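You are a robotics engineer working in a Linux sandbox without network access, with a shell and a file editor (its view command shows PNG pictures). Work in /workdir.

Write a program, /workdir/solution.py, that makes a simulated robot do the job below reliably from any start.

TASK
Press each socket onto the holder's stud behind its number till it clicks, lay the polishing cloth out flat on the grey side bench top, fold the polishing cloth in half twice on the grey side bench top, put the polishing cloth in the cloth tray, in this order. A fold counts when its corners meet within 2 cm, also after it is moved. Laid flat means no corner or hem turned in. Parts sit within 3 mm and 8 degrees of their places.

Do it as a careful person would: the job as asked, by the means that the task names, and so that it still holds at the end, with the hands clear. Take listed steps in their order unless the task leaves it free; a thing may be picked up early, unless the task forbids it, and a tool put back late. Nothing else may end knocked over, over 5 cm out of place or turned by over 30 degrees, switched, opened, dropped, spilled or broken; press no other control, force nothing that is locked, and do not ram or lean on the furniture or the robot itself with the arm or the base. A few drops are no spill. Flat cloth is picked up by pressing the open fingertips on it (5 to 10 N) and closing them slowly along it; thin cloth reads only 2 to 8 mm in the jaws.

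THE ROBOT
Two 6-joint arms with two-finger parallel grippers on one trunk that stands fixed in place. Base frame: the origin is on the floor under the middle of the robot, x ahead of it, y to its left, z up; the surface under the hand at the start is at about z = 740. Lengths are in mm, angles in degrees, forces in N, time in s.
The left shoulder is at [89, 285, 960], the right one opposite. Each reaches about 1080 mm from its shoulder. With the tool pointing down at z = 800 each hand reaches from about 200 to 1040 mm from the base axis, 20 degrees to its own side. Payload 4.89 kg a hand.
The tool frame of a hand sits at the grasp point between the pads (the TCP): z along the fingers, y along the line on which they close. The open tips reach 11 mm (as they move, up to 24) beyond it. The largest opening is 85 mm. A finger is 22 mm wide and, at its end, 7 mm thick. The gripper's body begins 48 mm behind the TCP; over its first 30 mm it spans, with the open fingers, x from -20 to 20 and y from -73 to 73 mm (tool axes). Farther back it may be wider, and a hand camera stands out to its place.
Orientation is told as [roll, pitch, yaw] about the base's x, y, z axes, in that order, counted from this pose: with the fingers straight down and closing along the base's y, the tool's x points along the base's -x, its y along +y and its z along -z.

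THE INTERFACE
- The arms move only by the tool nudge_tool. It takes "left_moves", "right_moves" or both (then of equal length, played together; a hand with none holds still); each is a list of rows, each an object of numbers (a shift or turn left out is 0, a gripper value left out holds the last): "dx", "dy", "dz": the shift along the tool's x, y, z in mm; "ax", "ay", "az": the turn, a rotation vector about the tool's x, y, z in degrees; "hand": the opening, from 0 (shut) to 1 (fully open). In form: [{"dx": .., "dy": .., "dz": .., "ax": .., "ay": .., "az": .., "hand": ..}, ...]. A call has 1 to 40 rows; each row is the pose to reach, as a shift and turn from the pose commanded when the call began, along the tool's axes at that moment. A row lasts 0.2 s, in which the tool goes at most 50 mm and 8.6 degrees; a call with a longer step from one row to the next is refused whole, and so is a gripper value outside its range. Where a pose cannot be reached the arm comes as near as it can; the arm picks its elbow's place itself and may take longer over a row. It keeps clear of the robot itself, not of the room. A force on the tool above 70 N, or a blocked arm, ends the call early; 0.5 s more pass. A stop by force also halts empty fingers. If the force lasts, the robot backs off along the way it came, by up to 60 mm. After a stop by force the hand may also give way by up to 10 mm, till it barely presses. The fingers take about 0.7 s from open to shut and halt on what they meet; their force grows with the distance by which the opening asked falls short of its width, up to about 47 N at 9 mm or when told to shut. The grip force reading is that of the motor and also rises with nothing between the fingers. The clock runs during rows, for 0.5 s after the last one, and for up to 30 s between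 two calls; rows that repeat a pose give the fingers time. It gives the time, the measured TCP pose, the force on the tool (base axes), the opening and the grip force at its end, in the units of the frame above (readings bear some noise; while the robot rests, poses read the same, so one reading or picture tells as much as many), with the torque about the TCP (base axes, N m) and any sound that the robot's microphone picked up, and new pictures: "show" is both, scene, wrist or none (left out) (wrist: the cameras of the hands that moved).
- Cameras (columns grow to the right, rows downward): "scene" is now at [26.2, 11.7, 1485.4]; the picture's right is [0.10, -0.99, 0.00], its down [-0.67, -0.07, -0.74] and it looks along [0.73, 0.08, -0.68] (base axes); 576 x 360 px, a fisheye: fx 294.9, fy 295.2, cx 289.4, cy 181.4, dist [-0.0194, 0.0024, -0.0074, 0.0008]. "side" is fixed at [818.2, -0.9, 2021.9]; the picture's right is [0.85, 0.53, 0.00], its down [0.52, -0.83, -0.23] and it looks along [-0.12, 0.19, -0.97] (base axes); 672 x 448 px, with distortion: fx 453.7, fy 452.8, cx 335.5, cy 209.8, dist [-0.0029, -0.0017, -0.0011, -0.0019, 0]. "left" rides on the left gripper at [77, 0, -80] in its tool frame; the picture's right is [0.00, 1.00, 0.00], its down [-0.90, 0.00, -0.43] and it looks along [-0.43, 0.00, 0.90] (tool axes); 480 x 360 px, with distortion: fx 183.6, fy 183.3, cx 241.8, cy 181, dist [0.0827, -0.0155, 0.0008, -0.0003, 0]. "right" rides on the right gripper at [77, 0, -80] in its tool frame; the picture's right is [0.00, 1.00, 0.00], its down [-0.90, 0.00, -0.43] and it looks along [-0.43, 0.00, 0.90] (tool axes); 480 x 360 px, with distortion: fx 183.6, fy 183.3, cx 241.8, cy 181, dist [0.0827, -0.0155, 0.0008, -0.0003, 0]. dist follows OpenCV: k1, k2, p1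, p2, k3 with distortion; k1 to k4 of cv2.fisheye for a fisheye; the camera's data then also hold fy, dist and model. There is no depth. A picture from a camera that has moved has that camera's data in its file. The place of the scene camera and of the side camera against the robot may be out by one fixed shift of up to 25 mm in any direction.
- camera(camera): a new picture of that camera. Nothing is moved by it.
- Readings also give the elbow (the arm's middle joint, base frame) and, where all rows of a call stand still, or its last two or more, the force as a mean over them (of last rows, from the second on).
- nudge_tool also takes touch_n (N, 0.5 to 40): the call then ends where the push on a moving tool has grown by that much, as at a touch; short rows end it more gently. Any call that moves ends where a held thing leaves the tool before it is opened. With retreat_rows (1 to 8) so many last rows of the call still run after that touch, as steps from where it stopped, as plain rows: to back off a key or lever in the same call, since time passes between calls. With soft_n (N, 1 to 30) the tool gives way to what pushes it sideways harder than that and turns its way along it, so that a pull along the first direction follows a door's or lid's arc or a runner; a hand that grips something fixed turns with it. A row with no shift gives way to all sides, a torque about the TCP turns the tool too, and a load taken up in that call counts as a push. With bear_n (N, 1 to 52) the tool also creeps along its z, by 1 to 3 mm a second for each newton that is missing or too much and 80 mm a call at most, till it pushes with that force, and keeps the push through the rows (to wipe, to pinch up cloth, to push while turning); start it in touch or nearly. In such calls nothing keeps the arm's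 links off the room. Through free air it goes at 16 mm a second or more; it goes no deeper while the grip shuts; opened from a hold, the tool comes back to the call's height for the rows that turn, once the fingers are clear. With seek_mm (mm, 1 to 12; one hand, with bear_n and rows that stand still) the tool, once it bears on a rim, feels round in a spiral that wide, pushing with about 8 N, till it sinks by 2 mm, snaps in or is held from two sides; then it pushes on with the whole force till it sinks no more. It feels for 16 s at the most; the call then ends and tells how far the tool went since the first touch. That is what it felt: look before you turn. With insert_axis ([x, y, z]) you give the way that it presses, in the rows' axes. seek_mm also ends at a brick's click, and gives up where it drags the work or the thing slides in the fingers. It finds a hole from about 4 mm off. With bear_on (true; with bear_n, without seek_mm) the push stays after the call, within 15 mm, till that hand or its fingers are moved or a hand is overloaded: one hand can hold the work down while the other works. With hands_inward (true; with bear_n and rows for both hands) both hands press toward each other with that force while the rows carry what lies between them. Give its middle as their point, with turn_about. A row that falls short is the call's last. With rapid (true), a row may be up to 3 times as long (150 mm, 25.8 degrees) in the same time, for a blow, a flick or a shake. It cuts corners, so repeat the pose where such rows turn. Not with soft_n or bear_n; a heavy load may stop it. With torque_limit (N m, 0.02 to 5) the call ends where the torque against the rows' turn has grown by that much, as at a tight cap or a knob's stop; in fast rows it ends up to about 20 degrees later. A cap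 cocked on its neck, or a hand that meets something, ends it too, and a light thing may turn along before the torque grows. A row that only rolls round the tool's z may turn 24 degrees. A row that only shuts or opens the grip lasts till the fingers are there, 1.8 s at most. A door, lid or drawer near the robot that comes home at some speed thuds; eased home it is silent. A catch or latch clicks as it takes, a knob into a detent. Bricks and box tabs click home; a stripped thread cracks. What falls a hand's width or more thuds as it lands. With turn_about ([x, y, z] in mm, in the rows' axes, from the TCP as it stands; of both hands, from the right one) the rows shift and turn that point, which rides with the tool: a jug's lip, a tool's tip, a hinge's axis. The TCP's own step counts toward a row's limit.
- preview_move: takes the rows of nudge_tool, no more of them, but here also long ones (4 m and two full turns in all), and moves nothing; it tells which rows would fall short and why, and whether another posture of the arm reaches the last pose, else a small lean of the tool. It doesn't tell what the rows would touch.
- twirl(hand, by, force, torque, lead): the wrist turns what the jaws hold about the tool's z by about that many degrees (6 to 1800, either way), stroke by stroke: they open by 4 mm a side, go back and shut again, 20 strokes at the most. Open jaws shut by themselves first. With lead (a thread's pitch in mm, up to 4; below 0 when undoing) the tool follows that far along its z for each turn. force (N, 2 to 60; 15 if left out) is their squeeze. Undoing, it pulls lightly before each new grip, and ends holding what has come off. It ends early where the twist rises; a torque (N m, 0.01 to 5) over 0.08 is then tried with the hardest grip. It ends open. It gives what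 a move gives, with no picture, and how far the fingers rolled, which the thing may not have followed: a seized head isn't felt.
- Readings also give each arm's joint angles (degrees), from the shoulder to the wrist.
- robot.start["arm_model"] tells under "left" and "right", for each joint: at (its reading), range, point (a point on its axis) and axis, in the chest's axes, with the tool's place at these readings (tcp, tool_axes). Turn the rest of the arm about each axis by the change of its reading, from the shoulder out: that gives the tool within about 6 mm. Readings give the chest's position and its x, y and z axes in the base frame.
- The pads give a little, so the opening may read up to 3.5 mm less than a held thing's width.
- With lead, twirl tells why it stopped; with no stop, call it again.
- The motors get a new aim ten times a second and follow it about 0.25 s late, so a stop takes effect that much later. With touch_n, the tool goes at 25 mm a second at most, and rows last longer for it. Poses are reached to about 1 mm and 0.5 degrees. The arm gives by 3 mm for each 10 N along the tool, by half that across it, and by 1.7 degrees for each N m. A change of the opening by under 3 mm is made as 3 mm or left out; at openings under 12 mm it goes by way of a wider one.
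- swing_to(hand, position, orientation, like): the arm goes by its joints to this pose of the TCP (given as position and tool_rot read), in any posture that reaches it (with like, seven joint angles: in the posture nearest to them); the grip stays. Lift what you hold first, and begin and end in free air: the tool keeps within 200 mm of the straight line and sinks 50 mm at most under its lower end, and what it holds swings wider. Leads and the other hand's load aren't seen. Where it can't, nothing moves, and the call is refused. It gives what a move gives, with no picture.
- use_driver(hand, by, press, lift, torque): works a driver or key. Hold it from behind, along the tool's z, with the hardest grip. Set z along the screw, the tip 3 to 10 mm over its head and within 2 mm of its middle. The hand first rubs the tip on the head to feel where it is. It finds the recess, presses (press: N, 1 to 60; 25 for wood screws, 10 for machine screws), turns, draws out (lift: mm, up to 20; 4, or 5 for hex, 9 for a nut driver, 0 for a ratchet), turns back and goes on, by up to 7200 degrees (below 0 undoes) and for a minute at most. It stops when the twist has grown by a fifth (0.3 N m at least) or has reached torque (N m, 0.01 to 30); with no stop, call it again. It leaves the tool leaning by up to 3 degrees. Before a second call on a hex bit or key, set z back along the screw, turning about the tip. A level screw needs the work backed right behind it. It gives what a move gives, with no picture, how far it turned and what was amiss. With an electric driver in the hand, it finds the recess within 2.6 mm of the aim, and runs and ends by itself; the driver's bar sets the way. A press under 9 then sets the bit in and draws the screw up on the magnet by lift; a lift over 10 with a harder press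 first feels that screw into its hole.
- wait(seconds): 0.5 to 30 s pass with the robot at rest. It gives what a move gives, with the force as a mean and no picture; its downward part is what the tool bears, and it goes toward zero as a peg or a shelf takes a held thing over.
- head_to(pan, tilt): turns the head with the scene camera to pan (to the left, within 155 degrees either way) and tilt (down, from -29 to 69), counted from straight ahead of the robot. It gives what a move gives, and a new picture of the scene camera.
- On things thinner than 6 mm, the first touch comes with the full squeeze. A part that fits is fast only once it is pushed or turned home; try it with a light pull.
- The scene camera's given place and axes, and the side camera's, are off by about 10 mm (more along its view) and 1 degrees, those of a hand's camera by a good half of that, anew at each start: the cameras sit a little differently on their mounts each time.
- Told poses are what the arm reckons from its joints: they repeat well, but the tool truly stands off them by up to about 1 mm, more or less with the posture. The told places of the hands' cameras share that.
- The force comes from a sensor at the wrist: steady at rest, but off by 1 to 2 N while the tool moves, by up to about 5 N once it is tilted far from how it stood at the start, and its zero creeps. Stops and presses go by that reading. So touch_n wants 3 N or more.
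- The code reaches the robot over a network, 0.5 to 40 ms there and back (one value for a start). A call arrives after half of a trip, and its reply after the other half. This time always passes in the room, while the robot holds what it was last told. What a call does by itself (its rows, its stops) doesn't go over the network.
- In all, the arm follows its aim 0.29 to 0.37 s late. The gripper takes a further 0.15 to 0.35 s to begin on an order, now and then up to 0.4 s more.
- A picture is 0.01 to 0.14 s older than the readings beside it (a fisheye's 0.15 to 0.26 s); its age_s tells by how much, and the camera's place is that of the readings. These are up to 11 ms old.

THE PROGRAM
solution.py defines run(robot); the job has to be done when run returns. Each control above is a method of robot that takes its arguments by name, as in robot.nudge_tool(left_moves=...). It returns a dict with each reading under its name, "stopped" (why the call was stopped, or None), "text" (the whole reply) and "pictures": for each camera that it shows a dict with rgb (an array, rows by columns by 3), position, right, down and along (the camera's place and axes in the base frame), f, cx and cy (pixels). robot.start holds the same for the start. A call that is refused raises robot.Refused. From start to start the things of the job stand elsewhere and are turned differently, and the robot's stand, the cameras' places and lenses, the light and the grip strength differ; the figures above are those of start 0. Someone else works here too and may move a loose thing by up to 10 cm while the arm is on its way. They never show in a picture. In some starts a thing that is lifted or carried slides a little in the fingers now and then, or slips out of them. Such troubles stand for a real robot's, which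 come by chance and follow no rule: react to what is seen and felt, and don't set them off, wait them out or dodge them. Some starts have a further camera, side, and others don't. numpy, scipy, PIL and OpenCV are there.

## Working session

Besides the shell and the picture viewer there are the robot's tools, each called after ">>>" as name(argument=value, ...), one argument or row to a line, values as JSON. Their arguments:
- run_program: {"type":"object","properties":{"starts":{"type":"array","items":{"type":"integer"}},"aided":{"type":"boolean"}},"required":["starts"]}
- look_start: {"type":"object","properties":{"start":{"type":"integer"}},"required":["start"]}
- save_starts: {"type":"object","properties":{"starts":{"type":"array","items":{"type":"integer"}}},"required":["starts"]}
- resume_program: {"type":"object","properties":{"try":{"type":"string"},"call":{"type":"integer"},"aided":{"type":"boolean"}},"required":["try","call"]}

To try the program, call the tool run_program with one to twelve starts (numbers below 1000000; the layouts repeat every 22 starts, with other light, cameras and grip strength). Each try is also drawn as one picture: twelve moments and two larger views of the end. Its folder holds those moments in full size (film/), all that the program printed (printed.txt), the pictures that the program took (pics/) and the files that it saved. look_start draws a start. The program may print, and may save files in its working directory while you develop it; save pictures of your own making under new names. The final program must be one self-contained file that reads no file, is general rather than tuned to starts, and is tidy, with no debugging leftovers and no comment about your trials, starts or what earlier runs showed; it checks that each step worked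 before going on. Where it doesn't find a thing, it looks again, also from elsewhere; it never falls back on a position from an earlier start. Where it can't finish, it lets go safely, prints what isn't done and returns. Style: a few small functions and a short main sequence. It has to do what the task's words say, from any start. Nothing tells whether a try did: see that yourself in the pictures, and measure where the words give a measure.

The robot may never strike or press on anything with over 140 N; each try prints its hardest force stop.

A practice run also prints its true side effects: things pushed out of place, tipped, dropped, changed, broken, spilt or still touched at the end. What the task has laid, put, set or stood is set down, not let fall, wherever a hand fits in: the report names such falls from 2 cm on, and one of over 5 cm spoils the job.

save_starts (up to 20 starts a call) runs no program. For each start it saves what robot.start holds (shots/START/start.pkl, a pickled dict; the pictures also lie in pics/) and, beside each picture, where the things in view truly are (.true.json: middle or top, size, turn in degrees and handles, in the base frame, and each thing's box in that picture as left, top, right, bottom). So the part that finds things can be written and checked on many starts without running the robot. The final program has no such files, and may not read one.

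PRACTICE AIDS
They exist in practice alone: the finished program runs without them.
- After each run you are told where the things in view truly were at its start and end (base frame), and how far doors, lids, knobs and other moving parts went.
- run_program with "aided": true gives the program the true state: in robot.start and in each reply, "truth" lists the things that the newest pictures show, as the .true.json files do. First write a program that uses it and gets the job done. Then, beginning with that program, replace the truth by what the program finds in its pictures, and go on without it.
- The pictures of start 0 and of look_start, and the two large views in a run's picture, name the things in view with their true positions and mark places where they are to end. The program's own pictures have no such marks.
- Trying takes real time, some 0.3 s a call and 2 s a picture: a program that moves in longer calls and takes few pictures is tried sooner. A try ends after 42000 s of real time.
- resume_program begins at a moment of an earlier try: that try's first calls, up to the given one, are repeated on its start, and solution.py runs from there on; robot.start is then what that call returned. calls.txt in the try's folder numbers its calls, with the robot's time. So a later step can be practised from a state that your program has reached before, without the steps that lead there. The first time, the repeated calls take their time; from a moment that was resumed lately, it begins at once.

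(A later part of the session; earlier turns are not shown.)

```bash
cd /workdir; cat src/f_cloth.py src/g_handle.py
```

```text
# ---------------------------------------------------------------- seeing the bench, the tray and the cloth

SIDE = 335.0
TRAY, RIM = 235.0, 35.0


def yellowness(rgb):
    r, g, b = np.moveaxis(rgb, -1, 0)
    return np.nan_to_num((np.minimum(r, 1.3 * g) - b) / (r + g + b + 20))


def blueness(rgb):
    r, g, b = np.moveaxis(rgb, -1, 0)
    return np.nan_to_num((b - r) / (r + g + b + 20))


class Outline:
    """The outline of a patch, one point a millimetre, anticlockwise."""

    def __init__(self, points):
        ring = ndimage.gaussian_filter1d(points, 1.5, axis=0, mode="wrap")
        if cv2.contourArea(ring.astype(np.float32), True) < 0:
            ring = ring[::-1]
        ring = np.vstack([ring, ring[:1]])
        run = np.concatenate([[0], np.cumsum(np.linalg.norm(np.diff(ring, axis=0), axis=1))])
        self.ring = np.column_stack([np.interp(np.arange(run[-1]), run, ring[:, i]) for i in range(2)])
        moments = cv2.moments(self.ring.astype(np.float32))
        self.area = moments["m00"]
        self.middle = np.array([moments["m10"], moments["m01"]]) / self.area

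    def normals(self):
        """The outward direction at each of its points."""
        return np.array([-across(unit(step)) for step in np.roll(self.ring, -6, 0) - np.roll(self.ring, 6, 0)])

    def moved(self, pivot, shift, spin=0.0):
        return Outline((self.ring - pivot) @ turn(UP, spin)[:2, :2].T + pivot + shift)

    def tips(self, reach=24, widest=135):
        """Pointed places as (place, angle, outward direction)."""
        ahead, back = (np.roll(self.ring, shift, 0) - self.ring for shift in (-reach, reach))
        start = np.degrees(np.arctan2(ahead[:, 1], ahead[:, 0]))
        angle = (np.degrees(np.arctan2(back[:, 1], back[:, 0])) - start) % 360
        sharpest = ndimage.minimum_filter1d(angle, 2 * reach + 1, mode="wrap")
        return [(self.ring[i], angle[i], -heading(start[i] + angle[i] / 2)) for i in np.flatnonzero((angle == sharpest) & (angle < widest))]

    def corners(self):
        """Where lines fitted to its four sides meet: near left, near right, far right, far left."""
        middle, _, yaw = cv2.minAreaRect(self.ring.astype(np.float32))
        lines = []
        for outward in (wrap(yaw, 90) + angle for angle in (90, 180, 270, 0)):
            out, along = (self.ring - middle) @ heading(outward), (self.ring - middle) @ heading(outward + 90)
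            side = (out > 0.6 * out.max()) & (abs(along) < 0.8 * along.max())
            slope, offset = np.polyfit(along[side], out[side], 1) if side.sum() > 5 else (0, out.max())
            lines.append([*heading(outward) - slope * heading(outward + 90), offset])
        pairs = np.array([[lines[i], lines[(i + 1) % 4]] for i in range(4)])
        return middle + np.linalg.solve(pairs[..., :2], pairs[..., 2:])[..., 0]

    def flaws(self):
        """By how much it stands out beyond those four lines, and falls short of them or their corners."""
        corners = self.corners()
        beyond = np.max([(corners[i] - self.ring) @ across(unit(corners[(i + 1) % 4] - corners[i])) for i in range(4)], 0)
        return beyond.max(), max(-beyond.min(), np.linalg.norm(self.ring - corners[:, None], axis=-1).min(1).max() - 3)

    def sides(self):
        """Lengths of the near, right, far and left side."""
        corners = self.corners()
        return np.linalg.norm(np.roll(corners, -1, 0) - corners, axis=1)


def patch(view, z, shade, least):
    """The outline of the largest patch of this shade at that height; None if there is none."""
    chart = Chart(view.place[:2] + (100, 0), (420, 560), z, 1.0)
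    layer = view.sample(chart.points, shade(view.rgb))
    if np.count_nonzero(layer > least) < 2500:
        return None
    level = (np.median(layer[layer > least]) + np.median(layer[layer < least])) / 2
    mask = cv2.morphologyEx((layer > min(level, 1.4 * least)).astype(np.uint8), cv2.MORPH_OPEN, np.ones((3, 3), np.uint8))
    contour = max(cv2.findContours(mask, cv2.RETR_EXTERNAL, cv2.CHAIN_APPROX_NONE)[0], key=cv2.contourArea)
    return Outline(chart.xy(contour[:, 0])) if cv2.contourArea(contour) > 2500 else None


def first_edge(view, start, direction, half):
    """How far from start the bench's plain top ends, along a band of that half width. Cloth and tray are passed over."""
    coloured = (yellowness(view.rgb) > 0.12) | (blueness(view.rgb) > 0.08)
    grey = np.where(ndimage.binary_dilation(coloured, iterations=5), np.nan, np.log(view.rgb.mean(-1) + 10)).astype(np.float32)
    steps = np.arange(0, 500, 0.5)
    points = start + steps[:, None, None] * at(direction, 0) + np.arange(-half, half, 3.0)[:, None] * at(across(direction), 0)
    slope = np.abs(ndimage.gaussian_filter1d(view.sample(points, grey), 4, axis=0, order=1, mode="nearest"))
    strength = np.percentile(np.nan_to_num(slope), 65, axis=1)
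    peaks = (strength == ndimage.maximum_filter1d(strength, 25)) & (strength > 0.012)
    dev.log('EDGE',steps[peaks][:3],strength[peaks][:3]*1000,strength[:max(peaks.argmax()-25,1)].max()*1000)
    return steps[peaks.argmax()] if peaks.any() else np.inf


class Bench:
    """The bench top's height and front edge, the free strip on it from right to left, and where to look for the tray first."""

    def __init__(self, z, front, left, right):
        self.z, self.front, self.left, self.right = z, front, left, right
        self.tray = np.array([front + 170, right - 120])

    def spot(self, depth):
        """The place this far behind the front edge that is nearest to straight ahead and has room for the cloth around it."""
        margin = min(230, (self.left - self.right) / 2)
        return np.array([self.front + depth, np.clip(0.0, self.right + margin, self.left - margin)])

    def free(self, xy):
        """Whether the fingers have room at these places."""
        return (xy[..., 0] > self.front + 12) & (xy[..., 1] > self.right + 30) & (xy[..., 1] < self.left - 30)


def park(arms, bench, *hands):
    arms.travel({hand: (at(bench.spot(90) + (0, 300 * SIDES[hand]), bench.z + 270), tool(-30 * SIDES[hand]), 40) for hand in hands})


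def find_bench(arms, holder):
    """Looks to the right of the holder for the bench's front edge and for where the free top ends on the left."""
    z = holder.z + BENCH
    for back in (150, 230, 70):
        start = holder.pose[:2] - (back, 330)
        view = arms.look(at(start, z + 380), tool(), OPEN)
        front = start[0] + 40 - first_edge(view, at(start + (40, 0), z), -AHEAD, 170)
        if np.isfinite(front):
            free = min(first_edge(view, np.array([front + depth, start[1], z]), heading(90), 40) for depth in range(60, 340, 55))
            return Bench(z, front, start[1] + min(free, 205), start[1] - 200)
    raise Trouble("the bench's front edge was not found")


def find_tray(arms, bench):
    """Gives the tray's middle and yaw, and the right hand's picture from above it."""
    for middle in (bench.tray, *(bench.spot(depth) + (0, y) for depth, y in ((170, -120), (380, -300), (170, -520)))):
        for _ in range(3):
            view = arms.look(at(middle + (7, 0), bench.z + 330), tool(), OPEN, "right")
            outline = patch(view, bench.z + RIM, blueness, 0.1)
            if outline is None:
                break
            seen, size, yaw = cv2.minAreaRect(outline.ring.astype(np.float32))
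            dev.log('TRAY',np.array(seen),np.array(size),wrap(yaw,90))
            if math.dist(seen, middle) < 35 and np.abs(np.subtract(size, TRAY)).max() < 20:
                bench.tray = np.array(seen)
                return bench.tray, wrap(yaw, 90), view
            middle = np.array(seen)
    raise Trouble("the cloth tray was not found")


def look_at_cloth(arms, bench):
    """The cloth's outline, from above the free strip or, if it is not there, from beside it."""
    park(arms, bench, "right")
    for shift, lean in ((0, 0), (-50, 30), (150, -10)):
        view = arms.look(at(bench.spot(137) + (0, shift), bench.z + 380), tool(0, 0, -lean), OPEN)
        outline = patch(view, bench.z + 2, yellowness, 0.15)
        if outline is not None:
            dev.cloth(outline)
            return outline
    raise Trouble("the polishing cloth was not found")


# ---------------------------------------------------------------- handling the tray and the cloth

OVERHANG = {1: 15.0, 2: 15.0, 4: 19.0}
SCOOP = 42.0


def leaned(axes, way, degrees):
    """These axes with the wrist leaned in that direction."""
    return turn(at(across(way), 0), degrees) @ axes


def facing(hand, lean):
    """Axes that close along x, with the wrist leaned away from the robot."""
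    return leaned(tool(-90 * SIDES[hand]), AHEAD, lean)


def tip_pose(hand, tip, axes, gap):
    """The pose that has the fingertips at tip, with the wrist leaned towards the arm's foot if the reach needs it."""
    foot = np.array([60.0, 420.0 * SIDES[hand], 960.0])
    for degrees in range(0, 60, 2):
        tilted = leaned(axes, unit(foot[:2] - tip[:2]), degrees)
        wrist = tip - 266 * tilted[:, 2] - foot
        outward = tilted[:2, 2] @ unit(wrist[:2])
        if math.hypot(math.sqrt(max(wrist[:2] @ wrist[:2] - 136 ** 2, 0)) - 100 * math.sqrt(1 - outward ** 2), wrist[2] - 100 * outward) < 805:
            break
    return tip - tip_reach(gap) * tilted[:, 2], tilted, gap


def shift_tray(arms, bench, goal, goal_yaw=0.0):
    """Slides the tray by its right wall till its middle is at goal. Gives its middle."""
    def grip(middle, yaw, height):
        return {"right": (at(middle + heading(yaw - 90) * (TRAY / 2 - 3), bench.z + RIM + height), tool(yaw), None)}
    park(arms, bench, "left")
    for _ in range(4):
        middle, yaw, _ = find_tray(arms, bench)
        if math.dist(middle, goal) < 12 and abs(yaw - goal_yaw) < 5:
            return middle
        arms.move("right", *grip(middle, yaw, 55)["right"][:2], 30)
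        if arms.go([grip(middle, yaw, 9)], step=5, touch_n=6):
            arms.move("right", gap=0)
            if arms.gap("right") > 0.5:
                arms.go([grip(middle + share * (goal - middle), yaw + share * (goal_yaw - yaw), 10) for share in np.linspace(0, 1, 9)[1:]], step=15)
                bench.tray = goal
        arms.move("right", gap=20)
        arms.move("right", arms.aim["right"][0] + 70 * UP, step=25)
    raise Trouble("the cloth tray could not be slid along")


def plan_room(arms, bench):
    """Gives the tray's middle and yaw, and a place for it as far to the right as the cloth needs and the bench allows."""
    park(arms, bench, "left")
    middle, yaw, view = find_tray(arms, bench)
    edge = middle[1] - first_edge(view, at(middle, bench.z), heading(-90), 150)
    y = max(bench.left - 470 - TRAY / 2, edge + 110 if np.isfinite(edge) else middle[1] - 40)
    dev.log('ROOM',edge,y)
    return (middle, yaw), np.array([bench.front + 140, y])


def slide(arms, bench, spots, shift, spin):
    """Presses on the cloth at {hand: spot} and slides it, with all its layers, turning it about the spots' middle."""
    middle, yaw = np.mean(list(spots.values()), 0), bearing(spots["left"] - spots["right"]) - 90
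    def poses(share, height):
        part = turn(UP, share * spin)
        return {hand: tip_pose(hand, at(middle + min(2 * share, 1) * shift, bench.z + height) + part @ at(spot - middle, 0),
                               part @ tool(yaw - 90 * SIDES[hand]), 15) for hand, spot in spots.items()}
    arms.must([poses(0, 110), poses(0, 10)], step=30)
    for _ in range(5):
        arms.go([{hand: (None, None, 15) for hand in spots}], hold=5, bear_n=5)
        if min(arms.force(hand)[2] for hand in spots) > 3.5:
            break
    arms.go([poses(share, 3) for share in np.linspace(0, 1, 3 + int(abs(spin) / 4))[1:]], step=10, hold=1, bear_n=5)
    arms.go([poses(1, 110), poses(0.5, 110)], step=30)


def bring_to_edge(arms, bench, outline, overhang):
    """Slides the cloth till its near hem stands out squarely over the front edge. Gives its outline there."""
    corners, y = outline.corners(), bench.spot(0)[1]
    near, yaw = corners[:2].mean(0), bearing(corners[0] - corners[1]) - 90
    spots = {hand: corner + 48 * heading(yaw) - 22 * SIDES[hand] * heading(yaw + 90) for hand, corner in zip(HANDS, corners)}
    slide(arms, bench, spots, (bench.front - overhang + 48, y) - near - 48 * heading(yaw), -yaw)
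    return outline.moved(near, (bench.front - overhang, y) - near, -yaw)


def turn_round(arms, bench, outline, skew):
    """Turns the cloth clockwise by a quarter. The hands press on its left and right side, skew before and behind their middles."""
    corners = outline.corners()
    left, right = corners[[0, 3]].mean(0), corners[[1, 2]].mean(0)
    inward = 22 * unit(right - left) - skew * across(unit(right - left))
    slide(arms, bench, {"left": left + inward, "right": right - inward}, bench.spot(190) - (left + right) / 2, -bearing(left - right))
    return look_at_cloth(arms, bench)


def holding(arms, hands, layers=1):
    return all(0.3 + 0.75 * layers < arms.gap(hand) < 25 for hand in hands)


def by_hem(bench, xs, ys, height, lean, gap=0.0):
    """Poses of both hands, closing along x, with their fingertips at these xs and ys."""
    return {hand: tip_pose(hand, np.array([x, y, bench.z + height]), facing(hand, lean), gap)
            for hand, x, y in zip(HANDS, np.broadcast_to(xs, 2), ys)}


def take_hem(arms, bench, outline, layers):
    """Brings the near hem out over the front edge, lifts it on the lower fingers and shuts on its faces beside the corners.

    Gives the outline there and the hands' ys."""
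    def poses(x, height, gap):
        return by_hem(bench, bench.front + x + gap / 2 * heading(SCOOP)[0], ys, height + gap / 2 * heading(SCOOP)[1], -SCOOP, gap)
    for more in (0, 3, 6):
        placed = bring_to_edge(arms, bench, outline, OVERHANG[layers] + more)
        ys = placed.corners()[:2, 1] + (-16, 16)
        above = by_hem(bench, bench.front + 20, ys + (50, -50), 190, 0, 80)
        arms.must([above, poses(-55, 14, 80)])
        arms.go([poses(-4, -32, 80)], step=15, hold=1)
        arms.go([poses(-4, 4 - 6 * rows, 45 + 6 * rows) for rows in range(5, -1, -1)], hold=1)
        arms.go([poses(-4, 4, gap) for gap in range(40, 0, -5)], hold=1)
        arms.go([{hand: (None, None, 0) for hand in HANDS}], show='wrist')
        dev.log('FACES',[arms.gap(hand) for hand in HANDS])
        if holding(arms, HANDS, layers):
            return placed, ys
        arms.go([poses(-4, 0, 30), poses(-55, 14, 30), above], step=20)
        sides, outline = outline.sides(), look_at_cloth(arms, bench)
        if not resembles(outline, sides, 18):
            break
    raise Trouble("the cloth's hem could not be taken")


def resembles(outline, sides, slack):
    """Whether this is a clean rectangle with these sides, or sides that are longer by slack at most."""
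    excess = outline.sides() - sides
    dev.log('EXCESS',excess)
    return np.all((excess > -18) & (excess < slack)) and max(outline.flaws()) < 10


def far_corners(view, bench, outline):
    """Shifts and turns the outline till its far end matches the picture. Gives its far corners, left and right."""
    end = np.flatnonzero(outline.ring[:, 0] > outline.ring[:, 0].max() - 70)[::3]
    points, normals, steps = outline.ring[end], outline.normals()[end], np.arange(-30, 30, 0.5)
    rgb = view.sample(np.insert(points + steps[:, None, None] * normals, 2, bench.z + 2, -1))
    fall = -ndimage.gaussian_filter1d(yellowness(rgb), 3, axis=0, order=1, mode="nearest")
    border, each = fall[10:-10].argmax(0) + 10, np.arange(len(end))
    inside, outside = (rgb.sum(-1)[border + step, each] for step in (-10, 10))
    seen = (fall[border, each] > 0.01) & (outside > 0.5 * inside)
    pivot = points.mean(0)
    effects = np.column_stack([normals, (normals * (points - pivot)[:, ::-1]) @ (-0.01, 0.01)])[seen]
    fit = optimize.least_squares(lambda x: np.append(effects @ x - steps[border[seen]], 0.1 * x), np.zeros(3), loss="soft_l1").x
    dev.log('BORDER',fit,seen.sum(),len(end),np.percentile(np.append(abs(effects @ fit - steps[border[seen]]),0),[50,80,95]))
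    return outline.moved(pivot, fit[:2], math.degrees(fit[2] / 100)).corners()[:1:-1]


def lay_hem(arms, bench, ends, ys, floor, layers):
    """Brings the held hem down at these xs and draws the open fingers out from under it. True if it was held till then."""
    arms.must([by_hem(bench, ends + x, ys, floor + height, lean) for x, height, lean in ((-45, 60, 25), (0, 18, 30))], step=12, hold=1, show='wrist')
    kept = holding(arms, HANDS, layers)
    dev.log('KEPT',[arms.gap(h) for h in HANDS])
    arms.go([by_hem(bench, ends, ys, floor + 21, 30, 16)], hold=1)
    arms.go([by_hem(bench, ends + x, ys, floor + height, lean, 16) for x, height, lean in ((30, 21, 30), (35, 60, 25), (0, 130, 0))], step=12)
    return kept


def fold(arms, bench, outline, layers, beyond):
    """Takes the near hem by its corners and lays it on the far edge. Gives the new outline, whose size tells that the corners meet.

    Drawing the cloth along taut shows how deep the hem sits in each hand. beyond is an allowance for far corners that curl up."""
    placed, ys = take_hem(arms, bench, outline, layers)
    start = np.clip(450, bench.front - 104, bench.front - 25)
    arms.must([by_hem(bench, x, ys, height, -SCOOP) for x, height in ((bench.front - 10, 16), (start, 20))], step=14, hold=1)
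    arms.must([by_hem(bench, start + x, ys, height, lean) for x, height, lean in ((70, 100, -30), (165, 115, 0))], step=14, hold=1)
    far = far_corners(arms.look(), bench, placed.moved(np.zeros(2), (start - bench.front, 0)))
    depths = outline.sides()[[3, 1]] - (far[:, 0] - start)
    ends = far[:, 0] - np.clip(depths, 0, 30) + beyond
    dev.log('AIM',far,depths,ends,far[:, 1].mean() - ys.mean())
    kept = lay_hem(arms, bench, ends, ys + far[:, 1].mean() - ys.mean(), 0, layers)
    folded = look_at_cloth(arms, bench)
    sure = kept and 0 < depths.min() and depths.max() < 27
    dev.log('FOLDED',kept,sure)
    if not (resembles(folded, SIDE / np.array([layers, 2, layers, 2]), (13, 7, 13, 7) if layers == 1 else 7) and sure):
        raise Trouble("the cloth's corners do not meet")
    return folded


def stow(arms, bench, outline):
    """Turns the folded cloth round, takes it by its corners and draws it over the tray's near wall."""
    for _ in range(2):
        outline = turn_round(arms, bench, outline, 58)
    x, y = shift_tray(arms, bench, bench.spot(175) - (0, 255))
    _, ys = take_hem(arms, bench, outline, 4)
    arms.must([by_hem(bench, bench.front + ahead, ys, height, lean) for ahead, height, lean in ((-10, 25, -SCOOP), (10, 110, -25), (40, 215, 0))], step=16)
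    ys = ys + y - ys.mean()
    arms.must([by_hem(bench, x - 155, ys, height, 0) for height in (215, 165)], step=25, hold=2)
    arms.must([by_hem(bench, x + ahead, ys, height, lean) for ahead, height, lean in ((-110, 145, 0), (-50, 110, 15))], step=12)
    lay_hem(arms, bench, x + 56, ys, 4, 4)
    park(arms, bench, *HANDS)
    arms.travel({"right": (arms.aim["right"][0] - (0, 200, 0), tool(), None)})
    view = arms.look(np.array([x, y + 50, bench.z + 350]), tool(), OPEN)
    laid, tray = patch(view, bench.z + 6, yellowness, 0.15), patch(view, bench.z + RIM, blueness, 0.1)
    if laid and tray: dev.cloth(laid); dev.log('STOWED',laid.middle-tray.middle)
    if not (laid and tray and resembles(laid, SIDE / 2, 8) and np.abs(laid.middle - tray.middle).max() < 35):
        raise Trouble("the cloth does not lie neatly folded in its tray")
```

```bash
cd /workdir; cat src/h_spread.py src/i_main.py; cat sl.py pr.py hp.py lg.py; cat solution.py
```

```text
# ---------------------------------------------------------------- spreading the cloth

def pinching(bench, grips, lean, height):
    """Poses above {hand: (spot, outward)} that close across the line between the spots, the outer finger a little lower."""
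    yaw = bearing(grips["left"][0] - grips["right"][0]) - 90
    return {hand: tip_pose(hand, at(spot, bench.z + height),
                           leaned(tool(hand_yaw(hand, wrap(yaw)) + yaw), heading(yaw), math.copysign(lean, heading(yaw) @ outward)), 40)
            for hand, (spot, outward) in grips.items()}


def hand_yaw(hand, swing):
    """The yaw at which a hand closes along x and from which it can swing that far."""
    return -90 * SIDES[hand] if swing * SIDES[hand] > -45 else 90 * SIDES[hand]


def holds_on(bench, outline):
    """For each tip of the cloth: a spot to pinch with room for the fingers, the way it points, how like a corner it is (0 to 1)."""
    inner = outline.ring - 13 * outline.normals()
    inner = inner[bench.free(inner)]
    holds = []
    for place, angle, outward in outline.tips(widest=150) if len(inner) else []:
        wanted = place - 19 * outward
        spot = wanted if bench.free(wanted) else inner[np.linalg.norm(inner - wanted, axis=1).argmin()]
        holds.append((spot, outward, math.exp(-((angle - 92) / 35) ** 2 - math.dist(spot, wanted) / 20)))
    return holds


def choose_grips(arms, bench, outline, tried):
    """The two tips that look most like neighbouring corners, as {hand: (spot, outward)}. tried holds (spots, penalty) of earlier pairs."""
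    holds = holds_on(bench, outline)
    nearest = min([spot[0] for spot, *_ in holds], default=0)
    def worth(pair):
        (left, _, one), (right, _, other) = pair
        over = math.dist(left, right) - (SIDE - 30)
        again = sum(penalty for olds, penalty in tried if max(min(math.dist(spot, old) for old in olds) for spot in (left, right)) < 45)
        return (one + other + 2 * math.exp(-(over / (25 if over > 0 else 90)) ** 2) + 0.6 * math.exp(-(min(left[0], right[0]) - nearest) / 40)
                - abs(wrap(bearing(left - right) - 90)) / 300 - again)
    pairs = [(left, right) for left, right in itertools.permutations(holds, 2) if left[0][1] > right[0][1] - 30 and math.dist(left[0], right[0]) > 110]
    for pair in sorted(pairs, key=worth, reverse=True):
        grips = {hand: hold[:2] for hand, hold in zip(HANDS, pair)}
        low = pinching(bench, grips, 0, 0)
        if all(axes[2, 2] < -0.995 for _, axes, _ in low.values()) and arms.can([pinching(bench, grips, 3, 120), low]):
            dev.chosen(pair,worth(pair))
            return grips
    return None


def pinch(arms, above):
    """Presses the open fingertips on the cloth, closes them along it and lifts it a little. above gives the poses for a height.

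    Unless every hand has it, lets go again."""
    hands = list(above(0))
    def raised(height, gap):
        return {hand: (arms.aim[hand][0] + height * UP, None, gap) for hand in hands}
    arms.must([above(120), above(45)], step=30)
    arms.go([above(5)], step=5, touch_n=8)
    arms.go([raised(0, 40)], hold=5, bear_n=8)
    arms.go([raised(0, gap) for gap in (31, 22, 13, 5)], bear_n=8)
    arms.go([raised(0, 0), raised(25, 0)], step=12)
    if holding(arms, hands):
        return True
    dev.log('MISSED',[arms.gap(h) for h in hands])
    arms.go([raised(-15, 0), raised(-15, 40), raised(90, 40)], step=25)
    return False


def lay_out(arms, bench, left, right):
    """Lifts the pinched cloth till it hangs, draws it taut, and lays it out over the front edge. Gives where it was let go."""
    start, swing = (left + right) / 2, wrap(bearing(left - right) - 90)
    span, front = math.dist(left, right) - 4, bench.spot(-40)
    def poses(middle, height, span, yaw=0.0, gap=0.0):
        return {hand: tip_pose(hand, at(middle + SIDES[hand] * span / 2 * heading(yaw + 90), bench.z + height), tool(hand_yaw(hand, swing) + yaw), gap)
                for hand in HANDS}
    arms.must([poses(start + share * (bench.spot(60) - start), 130 + 230 * share, span, swing * (1 - share)) for share in np.linspace(0, 1, 6)], step=30, hold=1)
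    arms.go([poses(bench.spot(60), 360, max(span, SIDE + 25))], step=3, touch_n=3)
    span = arms.pose("left")[0][1] - arms.pose("right")[0][1] - 6
    dev.log('SPAN',span,[arms.gap(h) for h in HANDS])
    arms.must([poses(front, height, span) for height in (330, 250)], step=25, hold=1)
    arms.must([poses(front + (x, 0), height, span) for x, height in ((90, 240), (280, 50), (362, 16))], step=20, hold=1)
    arms.go([poses(front + (377, 0), 18, span, 0, 30)], hold=1)
    arms.go([poses(front + (385, 0), 120, span, 0, 30)], step=25)
    return [front + (362, side * span / 2) for side in (1, -1)]


def fetch(arms, bench, outline):
    """Pinches the cloth up with one hand, away from the tray's walls, and draws it out over the middle of the strip."""
    points = Chart(outline.middle, 200, bench.z, 10).points.reshape(-1, 3)[:, :2]
    points = points[(points[:, 0] > bench.front + 15) & (points[:, 1] < bench.left - 30) & (abs(abs(points - bench.tray).max(1) - TRAY / 2) > 35)]
    spot = max(points, default=bench.spot(50),
               key=lambda point: min(cv2.pointPolygonTest(outline.ring.astype(np.float32), point.tolist(), True), 40) - point[0] / 50)
    hand = "left" if spot[1] > bench.spot(0)[1] else "right"
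    def pose(place, height, gap=40):
        return {hand: tip_pose(hand, at(place, bench.z + height), tool(), gap)}
    park(arms, bench, *HANDS)
    if pinch(arms, lambda height: pose(spot, height)):
        arms.must([pose(spot, 330, 0), pose(bench.spot(70), 330, 0), pose(bench.spot(120), 200, 0), pose(bench.spot(290), 20, 0)], step=25)
        arms.go([pose(bench.spot(290), height) for height in (20, 120)], step=25)


def lies_flat(bench, outline, slack):
    return (outline.area > 0.965 * SIDE ** 2 and max(outline.flaws()) < slack and np.abs(outline.sides() - SIDE).max() < 15
            and outline.ring[:, 0].min() > bench.front)


def spread(arms, bench):
    """Lays the cloth out again and again, each time by its likeliest two corners, till it lies flat. Gives its outline."""
    tried, misses = [], 0
    for count in range(12):
        outline = look_at_cloth(arms, bench)
        if lies_flat(bench, outline, 7 + count / 4):
            return outline
        grips = choose_grips(arms, bench, outline, tried)
        if grips is None:
            fetch(arms, bench, outline)
            continue
        spots, lean = [spot for spot, _ in grips.values()], (3, 6, 1)[misses % 3]
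        if pinch(arms, lambda height: pinching(bench, grips, lean, height)):
            tried, misses = [(lay_out(arms, bench, *spots), 2.0)], 0
        else:
            tried, misses = tried + [(spots, 0.5)], misses + 1
    raise Trouble("the cloth could not be laid out flat")


# ---------------------------------------------------------------- the job

def let_down(arms, x=None):
    """Lowers what the hands still hold till it touches, at this x if one is given. Opens them and lifts them clear."""
    def shifted(hands, shift, gap=None):
        return [{hand: (arms.aim[hand][0] + shift, None, gap and min(arms.gap(hand) + gap, OPEN)) for hand in hands}]
    hands = [hand for hand in HANDS if arms.gap(hand) > 0.9 and arms.reading[hand + "_grasp_force"] > 10]
    if hands:
        if x is not None:
            arms.go(shifted(hands, 100 * UP), step=20)
            arms.go(shifted(hands, at((x - arms.aim[hands[0]][0][0], 0), 0)), step=20)
        arms.go(shifted(hands, -500 * UP), step=10, touch_n=5)
        arms.go(shifted(hands, 3 * UP, 15))
        arms.go(shifted(hands, 120 * UP), step=20)


def put_sockets_on(arms):
    """Gives the holder."""
    arms.travel({"right": (at((520, -420), TOP + 290), tool(), OPEN)})
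    holder = Holder(TOP - BENCH)
    locate_holder(arms, holder)
    feel_plate(arms, holder)
    if not any(calibrate(arms, holder) for _ in range(3)):
        raise Trouble("the holder's labels could not be made out")
    dev.log('CAL',True,str(np.round(arms.mount,3).tolist()),holder.z)
    missing = fit_sockets(arms, holder)
    if missing:
        raise Trouble(f"sockets {missing} are not on their studs")
    return holder


def put_cloth_away(arms, bench):
    """Spreads, folds and stows the cloth; whenever a check fails, begins again with spreading it. The tray ends where it stood."""
    dev.log('BENCH',bench.z,bench.front,bench.left)
    arms.halt_on_loss = False
    home, aside = plan_room(arms, bench)
    try:
        for rounds_left in range(5, -1, -1):
            try:
                bench.right = shift_tray(arms, bench, aside)[1] + TRAY / 2
                dev.log('STRIP',bench.right,bench.left)
                flat = spread(arms, bench)
                dev.log('FLAT')
                half = fold(arms, bench, flat, layers=1, beyond=2)
                quarter = fold(arms, bench, turn_round(arms, bench, half, 0), layers=2, beyond=-3)
                return stow(arms, bench, quarter)
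            except (Trouble, arms.robot.Refused) as trouble:
                dev.log('REDO',trouble)
                let_down(arms, bench.front + 200)
                if not rounds_left:
                    raise
    finally:
        shift_tray(arms, bench, *home)


def run(robot):
    arms = Arms(robot)
    undone = "the sockets and the cloth"
    try:
        holder = put_sockets_on(arms)
        undone = "the cloth"
        put_cloth_away(arms, find_bench(arms, holder))
        dev.log('DONE')
    except (Trouble, robot.Refused) as trouble:
        let_down(arms)
        print(f"Not done: {undone}, as {trouble}.")
import sys,re,glob
for d in sorted(glob.glob('runs/'+sys.argv[1]+'*')):
    print('==',d,open(d+'/printed.txt').read()[-200:].strip()); out=''
    for l in open(d+'/log.txt'):
        l=l.strip().replace(', ',',')
        if re.match(sys.argv[2] if len(sys.argv)>2 else 'NEXT|TAKE|HELD|PROBE|PRESS|TOP|LYING|SEEN|BACK',l): out+=('\n' if l.startswith('NEXT') else ' ')+l.replace(' None','').replace('NEXT ','')
        elif re.search('passed its|left the|leant|blocked|pop|thud',l): out+=' !'+' '.join(l.split()[0:3:2])+re.search('passed its.{15}|left the|leant|blocked|pop|thud',l).group(0)
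    print(out)
import sys,glob,re
rows=[]
for d in sorted(glob.glob('runs/'+sys.argv[1]+'*')):
    L=open(d+'/log.txt').read().split('\n'); n=None
    for i,l in enumerate(L):
        if l.startswith('NEXT'): n=l.split()[1]
        if l.startswith('PROBE'):
            g=lambda s:(eval(re.search(r'L(\[[^]]*\])',s)[1]),eval(re.search(r'F(\[[^]]*\])',s)[1]),float(re.search(r't=([\d.]+)',s)[1]))
            a,b,c=map(g,L[i-3:i]); txt=re.sub(r'.*first touch: \[[^]]*\]','',L[i-1]); txt=re.sub(r'\|? ?stops so far.*','',txt)
            top=[m for m in L[i:i+8] if m.startswith('TOP')][:1]
            rows.append((round(b[0][2]-a[0][2],1),f"{d[14:]:>3} n{n} touch {b[0][2]-a[0][2]:.1f} F{b[1][2]-a[1][2]:.1f} end {c[0][2]-a[0][2]:.1f} F{c[1][2]:.1f} xy {c[0][0]-a[0][0]:.1f},{c[0][1]-a[0][1]:.1f} {c[2]-b[2]:.0f}s {txt[:40]} {top}"))
rows.sort()
import numpy as np
print(len(rows))
for k,r in enumerate(rows):
    if len(sys.argv)>2 or 'sank' not in r[1] or k%5==0: print(r[1])
# hp.py RUN : when holder / pan / sockets moved, from the truth in the saved pictures
import sys,glob,pickle,re,numpy as np
for d in sorted(glob.glob('runs/'+sys.argv[1]+'*')):
    last={}; out=[]
    for f in sorted(glob.glob(d+'/p*.pkl')):
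        for t in pickle.load(open(f,'rb'))['truth'] or []:
            if re.search(sys.argv[2] if len(sys.argv)>2 else 'holder|pan',t['name']) and 'centre' in t:
                p=np.append(t['centre'][:2],t['yaw'])
                if t['name'] in last and abs(p-last[t['name']]).max()>2.5: out.append(f"#{f.split('/p')[-1][:3]} {t['name'][:6]}{(p-last[t['name']]).round().astype(int).tolist()}".replace(', ',',')); last[t['name']]=p
                last.setdefault(t['name'],p)
    print(d[9:],' '.join(out))
import sys,re,glob
for d in sorted(glob.glob('runs/'+sys.argv[1]+'*')):
    print(d)
    for l in open(d+'/log.txt'):
        if len(sys.argv)>2 and not re.search(sys.argv[2],l): continue
        l=re.sub(r' ?\|? ?(left|right)_mean force: \[[^]]*\]|stops so far[^|]*|nudge_ | r\[[^]]*\]|show=\w+|; the commanded pose.*','',l.rstrip())
        print(l[:int(sys.argv[3]) if len(sys.argv)>3 else 200])
import sys; sys.path.insert(0,'/workdir')
import xc, dev
def run(robot):
    xc.run(dev.Spy(robot))
```

```bash
cd /workdir; python sl.py 050_start28; python sl.py 050_start37
```

```text
== runs/050_start28 Not done: the sockets and the cloth, as sockets [10] are not on their studs.
 SEEN 10 74.7 [577.4,195.3,755.6] 18
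11 [629.6,374.8,782.6] TAKE [629.3,374.4,782.6] [629.2,374.7,782.6] 91.3 90.6 0 HELD [0.1,-0.0,0.1] PROBE [-1.5,-1.3,-4.5] True 5.7 TOP40 True -0.3
14 [629.8,471.6,782.6] TAKE [629.4,471.4,782.6] [629.3,471.6,782.6] 94.0 88.4 0 HELD [-0.1,-0.1,-0.1] PROBE [-1.9,-0.1,-5.6] True 6.8 TOP40 True -0.1
13 [629.4,278.2,782.6] TAKE [629.2,277.6,782.6] [629.4,277.7,782.6] 88.9 92.0 0 HELD [-0.4,-0.4,-0.2] PROBE [-0.2,0.2,-2.7] True 4.5 TOP40 True -0.1
15 [569.3,301.9,782.6] TAKE [569.4,301.8,782.6] [569.3,301.9,782.6] 94.0 92.7 0 HELD [-0.0,-0.1,-0.0] PROBE [0.2,-0.8,-4.5] True 6.2 TOP40 True -0.3
12 [569.1,253.5,782.6] TAKE [569.2,253.1,782.6] [569.2,253.4,782.6] 94.5 94.3 0 HELD [-0.3,-0.1,-0.2] PROBE [-1.1,-2.3,-3.5] True 5.8 TOP40 True 0.7
10 [569.7,399.1,782.6] TAKE [569.4,398.8,782.6] [569.2,398.9,782.6] 94.3 91.1 0 HELD [-0.2,0.1,-0.1] PROBE [0.5,-0.5,-3.9] False 5.2 TOP40 False 4.0 TOP60 False 4.0 [-5.2,-5.3,52.3] PROBE [-0.2,-2.1,-0.7] True 5.3 TOP40 False 3.7 TOP60 False 3.7 [-8.0,-0.6,53.4] PROBE [-0.4,-0.6,-0.3] True 4.7 TOP40 False 3.7 TOP60 False 3.7 [-8.0,2.2,53.1] SEEN 17 116.9 [682.5,368.2,756.5] 342 SEEN 10 106.4 [684.7,349.7,755.6] 270
17 [682.5,368.2,756.5] 342 LYING 17 123.9 [670.1,371.6,756.5] 342 SEEN 17 126.0 [629.1,312.1,756.5] 246 SEEN 10 91.9 [627.1,313.1,755.6] 240 SEEN 10 96.0 [632.4,319.2,755.6] 246
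24 [641.0,231.4,782.6] TAKE [640.9,230.8,782.6] [641.0,231.1,782.6] 75.5 93.1 0 HELD [2.8,-3.7,1.5] BACK 31.7 SEEN 17 135.0 [636.9,311.4,756.5] 252 SEEN 10 112.5 [635.9,311.4,755.6] 246 SEEN 21 89.1 [585.4,189.0,758.9] 0
21 [651.0,421.9,782.6] TAKE [651.0,421.4,782.6] [651.0,422.0,782.6] 73.1 88.0 0 HELD [-0.1,0.0,-0.1] PROBE [-1.8,-2.3,-4.4] True 5.1 TOP40 True 0.2
22 [589.4,441.9,782.6] TAKE [589.0,441.6,782.6] [589.2,442.0,782.6] 92.4 90.7 0 HELD [0.0,-0.1,0.0] PROBE [1.4,-0.9,-3.2] True 5.0 TOP40 True 0.1
19 [594.8,345.3,782.6] TAKE [595.0,345.1,782.6] [594.8,345.4,782.6] 92.0 94.5 30 HELD [-0.1,-0.3,-0.1] PROBE [-4.3,-0.1,-3.4] True 4.3 TOP40 True -0.1
24 [639.9,232.4,782.6] TAKE [639.2,232.2,782.6] [639.2,232.3,782.6] 86.2 88.9 0 HELD [0.2,0.0,0.1] PROBE [2.2,0.9,-3.7] False 5.2 TOP40 True -0.2
10 [635.9,311.4,755.6] 246 LYING 10 91.5 [637.5,315.8,755.6] 252 SEEN 17 122.7 [603.7,311.7,756.5] 180 SEEN 10 95.5 [711.7,269.7,755.6] 90 SEEN 10 82.5 [599.6,311.5,755.6] 180
17 [603.7,311.7,756.5] 180 LYING 17 124.7 [600.2,310.1,756.5] 180 SEEN 10 94.1 [711.5,272.8,755.6] 90 SEEN 10 81.3 [712.5,364.2,755.6] 90
17 [602.3,348.9,782.6] TAKE [602.2,348.9,782.6] [602.4,348.9,782.6] 90.8 92.2 0 HELD [0.2,0.1,0.1] PROBE [0.2,0.1,-4.2] True 6.5 TOP40 True -0.2 SEEN 10 104.1 [594.7,188.7,755.6] 0
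10 [594.7,188.7,755.6] 0 LYING 10 36.4 [666.6,99.3,755.6] 120 SEEN 10 73.6 [583.8,356.5,755.6] 252 SEEN 10 78.2 [438.9,-84.0,755.6] 246
== runs/050_start37 Not done: the sockets and the cloth, as sockets [10] are not on their studs.

11 [579.8,374.3,781.8] TAKE [579.8,374.4,781.8] [580.1,374.1,781.8] 98.8 96.1 0 HELD [-0.2,-0.2,-0.1] PROBE [-2.7,-0.4,-2.9] True 4.7 TOP40 True -0.1
13 [579.8,277.6,781.8] TAKE [579.8,277.4,781.8] [579.9,277.4,781.8] 97.7 94.9 0 !#56 carryleft the BACK 0.0
13 [642.4,305.6,781.8] TAKE [643.5,303.6,777.8] [643.2,303.6,777.8] 89.2 80.2 0 HELD [-0.3,0.1,-0.2] PROBE [-1.8,-2.5,-2.8] True 5.0 TOP40 True 0.3
14 [579.9,471.0,781.8] TAKE [580.0,471.2,781.8] [580.0,471.2,781.8] 95.1 92.4 0 HELD [-0.1,-0.4,-0.1] PROBE [-0.4,-1.3,-2.8] True 5.2 TOP40 True 0.0
15 [519.8,301.7,781.8] TAKE [519.9,301.6,781.8] [520.1,301.3,781.8] 98.2 96.2 0 HELD [0.4,-0.0,0.2] PROBE [-3.7,-2.0,-4.2] True 5.9 TOP40 True 0.1
12 [519.9,253.3,781.8] TAKE [519.9,253.3,781.8] [520.0,252.9,781.8] 96.9 95.7 0 HELD [0.1,-0.1,0.0] PROBE [-0.7,-1.1,-3.3] True 5.2 TOP40 True -0.1
10 [520.5,398.0,781.8] TAKE [520.0,398.6,781.8] [519.9,398.4,781.8] 96.9 93.0 0 HELD [-0.2,-0.0,-0.1] PROBE [-0.9,1.5,-3.7] True 5.7 TOP40 False 3.1 TOP60 False 3.1 [-3.6,-6.2,53.7] PROBE [-0.5,-0.4,0.0] True 5.2 TOP40 False 2.6 !#178 press_topleft the TOP60 False 2.6 [1.2,-0.9,1.8] PROBE [0.5,-0.5,-0.2] True 5.4 TOP40 False 2.5 TOP60 False 2.5 [-7.0,-9.7,56.7] SEEN 10 85.6 [659.9,430.0,754.8] 270 SEEN 10 77.1 [701.0,230.1,754.8] 0
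24 [580.1,228.9,781.8] TAKE [580.1,228.8,781.8] [579.9,228.8,781.8] 91.9 93.1 0 HELD [0.2,-0.2,0.1] PROBE [-1.9,-2.9,-4.0] True 4.9 TOP40 False 3.2 TOP60 False 3.2 [-8.7,0.6,58.2] !#266 press_topleft the PROBE [0.6,-0.3,-0.6] True 5.0 TOP40 False 1.5
17 [580.1,325.9,781.8] TAKE [579.9,325.8,781.8] [579.9,325.9,781.8] 98.5 94.9 0 HELD [-0.2,0.2,-0.1] PROBE [-0.5,-1.0,-3.5] True 5.4 TOP40 True -0.2
21 [579.9,422.5,781.8] TAKE [579.9,422.7,781.8] [580.1,422.9,781.8] 96.9 94.7 0 HELD [0.1,-0.1,0.1] PROBE [-0.4,-0.3,-3.4] True 5.6 TOP40 True -0.0
19 [520.0,349.8,781.8] TAKE [519.8,350.3,781.8] [520.0,350.1,781.8] 98.5 95.3 0 HELD [0.1,0.1,0.1] PROBE [0.4,-2.0,-3.9] True 6.6 TOP40 True -0.1
22 [519.9,446.9,781.8] TAKE [520.1,447.3,781.8] [519.8,447.2,781.8] 97.9 94.2 0 HELD [-0.0,0.1,-0.0] PROBE [-7.4,0.5,-4.3] False 7.9 TOP40 True 0.1 SEEN 10 75.1 [650.6,343.2,754.8] 270 SEEN 10 77.9 [589.9,-90.8,754.8] 252
```

```bash
cd /workdir; awk '/^NEXT 10/{c++} c==1' runs/050_start28/log.txt | head -48 | cut -c1-420
```

```text
NEXT 10 [569.7, 399.1, 782.6] None
#167 nudge_ travel t=276.8 (1s) L[499.1,394.1,841.5] r[0,28,-90] F[-1.3,-0.7,0.2] g34.3/0 
#168 camera look t=None (1s) camera=left 
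#169 nudge_ travel t=278.0 (1s) L[569.1,393.6,840.2] r[0,28,-90] F[-1.2,-0.5,-0.4] g34.3/0 
#170 camera look t=None (1s) camera=left 
TAKE [569.4, 398.8, 782.6] [569.2, 398.9, 782.6] 94.3 91.1 0
#171 nudge_ grip_at t=281.5 (2s) L[568.9,393.6,815.3] r[0,28,-90] F[-1.0,-0.1,-0.6] g34.3/0 
#172 nudge_ grip_at t=283.7 (2s) L[568.5,393.9,779.3] r[0,28,-90] F[-0.8,-0.3,-0.1] g34.3/0 touch_n=6 
#173 nudge_ grip_at t=285.1 (2s) L[568.5,393.8,779.4] r[0,28,-90] F[-1.0,-0.3,0.2] g22.1/41 
#174 camera top_in_hand t=None (1s) camera=left 
#175 nudge_ carry t=287.8 (4s) L[689.6,330.0,803.0] r[0,28,-91] F[-1.4,-0.3,-1.5] g21.6/41 
#176 camera top_in_hand t=None (1s) camera=left 
HELD [-0.2, 0.1, -0.1]
#177 nudge_ carry t=290.3 (3s) L[811.0,424.1,802.5] r[0,28,-91] F[-1.2,-1.2,-1.3] g21.6/41 
#178 nudge_ feel_for_stud t=292.0 (3s) L[811.3,423.7,796.0] r[0,28,-91] F[-1.8,-1.6,-0.5] g21.6/41 touch_n=4 stopped in row 6 (left hand): the force on the tool changed by as much as was asked; the commanded pose now lies on the row's line, as far along as the tool got
#179 nudge_ feel_for_stud t=309.2 (33s) L[811.8,423.2,792.1] r[-1,28,-90] F[-9.7,4.6,7.2] g21.6/40 bear_n=15 seek_mm=4 insert_axis=[-0.46792981426057334, 0.00462736487459614, 0.8837535156481033] the left tool went since the first touch: [0.6, -0.4, -3.8]
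PROBE [0.5, -0.5, -3.9] False 5.2
#180 nudge_ let_go t=310.8 (3s) L[811.7,423.2,792.0] r[-1,29,-90] F[-1.4,-0.9,-0.5] g33.5/0 
#181 nudge_ let_go t=312.0 (1s) L[812.9,422.1,854.5] r[0,28,-90] F[-0.8,-1.1,-0.7] g33.5/0 
#182 nudge_ press_top t=313.2 (1s) L[812.2,425.0,863.7] r[1,28,-90] F[-0.6,-0.8,-0.5] g5.2/0 
#183 nudge_ press_top t=314.0 (1s) L[812.3,424.8,836.4] r[1,28,-90] F[-0.7,-1.2,0.3] g5.2/0 
#184 nudge_ press_top t=317.1 (4s) L[815.0,423.2,820.7] r[1,28,-90] F[-2.3,-1.2,4.4] g5.2/0 touch_n=40 stopped in row 13 (left hand): the force on the tool changed by as much as was asked; the commanded pose now lies on the row's line, as far along as the tool got
TOP40 False 4.0
#185 nudge_ press_top t=319.9 (4s) L[814.2,422.7,820.1] r[2,28,-90] F[-5.2,-5.3,52.3] g5.2/0 
TOP60 False 4.0 [-5.2, -5.3, 52.3]
#186 nudge_ press_top t=321.0 (1s) L[807.8,430.9,844.8] r[1,28,-90] F[-1.1,-0.7,-0.3] g5.2/0 
#187 nudge_ grip_at t=322.6 (1s) L[812.5,422.7,828.6] r[-1,28,-90] F[-1.7,-0.3,0.0] g34.1/0 
#188 nudge_ grip_at t=324.8 (2s) L[812.2,422.8,792.4] r[-1,28,-90] F[-1.8,-1.3,0.4] g34.1/0 touch_n=6 
#189 nudge_ grip_at t=326.2 (2s) L[811.9,422.8,792.5] r[-2,28,-90] F[-3.8,-1.2,1.5] g21.6/40 
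#190 nudge_ feel_for_stud t=327.3 (3s) L[811.8,422.8,792.6] r[-1,28,-90] F[-1.2,-1.1,1.0] g21.6/41 touch_n=4 stopped in row 3 (left hand): the force on the tool changed by as much as was asked; the commanded pose now lies on the row's line, as far along as the tool got
#191 nudge_ feel_for_stud t=334.9 (14s) L[811.6,420.7,791.9] r[-1,31,-90] F[-2.0,-0.3,1.4] g21.6/40 bear_n=15 seek_mm=4 insert_axis=[-0.47408820904711624, 0.021511979560312394, 0.8802145220217026] the left tool went since the first touch: [-0.5, -1.8, -0.6] | stopped in row 3 (left hand): it sank and bears again, or is held from two sides; the commanded pose is now the measured one
PROBE [-0.2, -2.1, -0.7] True 5.3
#192 nudge_ let_go t=336.0 (1s) L[811.6,420.8,791.9] r[-1,31,-90] F[-1.5,-0.1,0.0] g33.5/0 
#193 nudge_ let_go t=337.2 (1s) L[811.6,421.0,856.8] r[-1,31,-90] F[-1.1,-1.2,-1.2] g33.5/0 
#194 nudge_ press_top t=338.4 (1s) L[811.0,424.6,866.6] r[0,28,-91] F[-1.1,-1.3,-0.5] g5.2/0 
#195 nudge_ press_top t=339.2 (1s) L[811.0,424.2,838.2] r[0,28,-91] F[-1.0,-1.2,-0.9] g5.2/0 
#196 nudge_ press_top t=342.3 (4s) L[812.2,423.2,820.4] r[0,28,-91] F[-1.0,-0.7,3.6] g5.2/0 touch_n=40 stopped in row 13 (left hand): the force on the tool changed by as much as was asked; the commanded pose now lies on the row's line, as far along as the tool got
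TOP40 False 3.7
#197 nudge_ press_top t=345.1 (5s) L[812.2,423.2,820.0] r[0,29,-90] F[-8.0,-0.6,53.4] g5.2/2 
TOP60 False 3.7 [-8.0, -0.6, 53.4]
#198 nudge_ press_top t=346.1 (2s) L[808.9,425.8,844.4] r[0,28,-91] F[-1.1,-0.2,-1.0] g5.2/0 
#199 nudge_ grip_at t=347.1 (1s) L[811.4,420.5,827.4] r[-1,31,-90] F[-1.5,-0.9,-0.2] g34.1/0 
#200 nudge_ grip_at t=349.3 (2s) L[811.2,420.6,792.7] r[-1,31,-90] F[-0.8,-0.4,-0.1] g34.1/0 touch_n=6 
#201 nudge_ grip_at t=350.5 (2s) L[811.1,420.7,792.7] r[-1,31,-90] F[-1.2,-0.6,0.3] g21.6/41 
#202 nudge_ feel_for_stud t=351.6 (2s) L[811.1,420.6,792.7] r[-1,31,-90] F[-0.6,-0.6,0.3] g21.6/41 touch_n=4 stopped in row 3 (left hand): the force on the tool changed by as much as was asked; the commanded pose now lies on the row's line, as far along as the tool got
#203 nudge_ feel_for_stud t=358.6 (13s) L[810.7,420.0,792.4] r[0,32,-90] F[-1.9,-0.7,-0.1] g21.6/40 bear_n=15 seek_mm=4 insert_axis=[-0.5105429179116058, 0.01050481592028818, 0.8597881005298831] the left tool went since the first touch: [-0.5, -0.6, -0.3] | stopped in row 3 (left hand): it sank and bears again, or is held from two sides; the commanded pose is now the measured one
PROBE [-0.4, -0.6, -0.3] True 4.7
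#204 nudge_ let_go t=359.8 (1s) L[810.7,420.0,792.4] r[0,32,-90] F[-1.7,-0.6,-0.4] g33.5/0 
```

```bash
cd /workdir; grep -h -E "^(NEXT|TOP40|TOP60)" runs/04[5-9]_*/log.txt runs/050*/log.txt | awk '/^NEXT/{n=$2} /^TOP40/{print "n" n, $0} /^TOP60/{print "n" n, $0}' | grep -v "TOP40 True" | sort | cut -c1-80 | head -100; echo; for r in runs/04[5-9]_* runs/050*; do echo -n "$r: "; grep -c "TOP40 True" $r/log.txt | tr '\n' ' '; grep -c "TOP40 False" $r/log.txt| tr '\n' ' '; grep -c "TOP60 True" $r/log.txt| tr '\n' ' '; grep -c "TOP60 False" $r/log.txt; done 2>/dev/null | grep -v " 0 0 0 0"
```

```text
n10 TOP40 False 2.5
n10 TOP40 False 2.6
n10 TOP40 False 3.1
n10 TOP40 False 3.6
n10 TOP40 False 3.7
n10 TOP40 False 3.7
n10 TOP40 False 4.0
n10 TOP40 False 4.1
n10 TOP40 False 4.8
n10 TOP60 False 2.5 [-7.0, -9.7, 56.7]
n10 TOP60 False 2.6 [1.2, -0.9, 1.8]
n10 TOP60 False 3.1 [-3.6, -6.2, 53.7]
n10 TOP60 False 3.6 [-5.2, -1.7, 50.6]
n10 TOP60 False 3.7 [-8.0, -0.6, 53.4]
n10 TOP60 False 3.7 [-8.0, 2.2, 53.1]
n10 TOP60 False 4.0 [-5.2, -5.3, 52.3]
n10 TOP60 False 4.1 [-3.7, -0.9, 47.4]
n10 TOP60 False 4.8 [-5.8, 0.4, 44.8]
n13 TOP40 False -0.1
n13 TOP40 False 1.7
n13 TOP40 False 2.0
n13 TOP60 False 1.7 [-9.0, 1.6, 50.7]
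n13 TOP60 True 2.0 [-10.5, -4.8, 44.8]
n14 TOP40 False 1.1
n17 TOP40 False 2.3
n17 TOP60 True 2.3 [-7.0, 3.3, 49.3]
n24 TOP40 False 1.5
n24 TOP40 False 3.2
n24 TOP60 False 3.2 [-8.7, 0.6, 58.2]

runs/049_start24: 11 0 0 0
runs/049_start26: 6 0 0 0
runs/049_start27: 11 0 0 0
runs/049_start29: 11 0 0 0
runs/049_start31: 11 0 0 0
runs/049_start34: 10 0 0 0
runs/049_start35: 9 3 1 1
runs/049_start39: 10 0 0 0
runs/049_start40: 11 0 0 0
runs/050_start23: 10 2 0 2
runs/050_start25: 11 0 0 0
runs/050_start26: 10 0 0 0
runs/050_start28: 10 3 0 3
runs/050_start30: 10 0 0 0
runs/050_start32: 8 1 0 0
runs/050_start33: 11 0 0 0
runs/050_start34: 11 1 0 1
runs/050_start37: 9 5 0 4
runs/050_start38: 10 1 1 0
```

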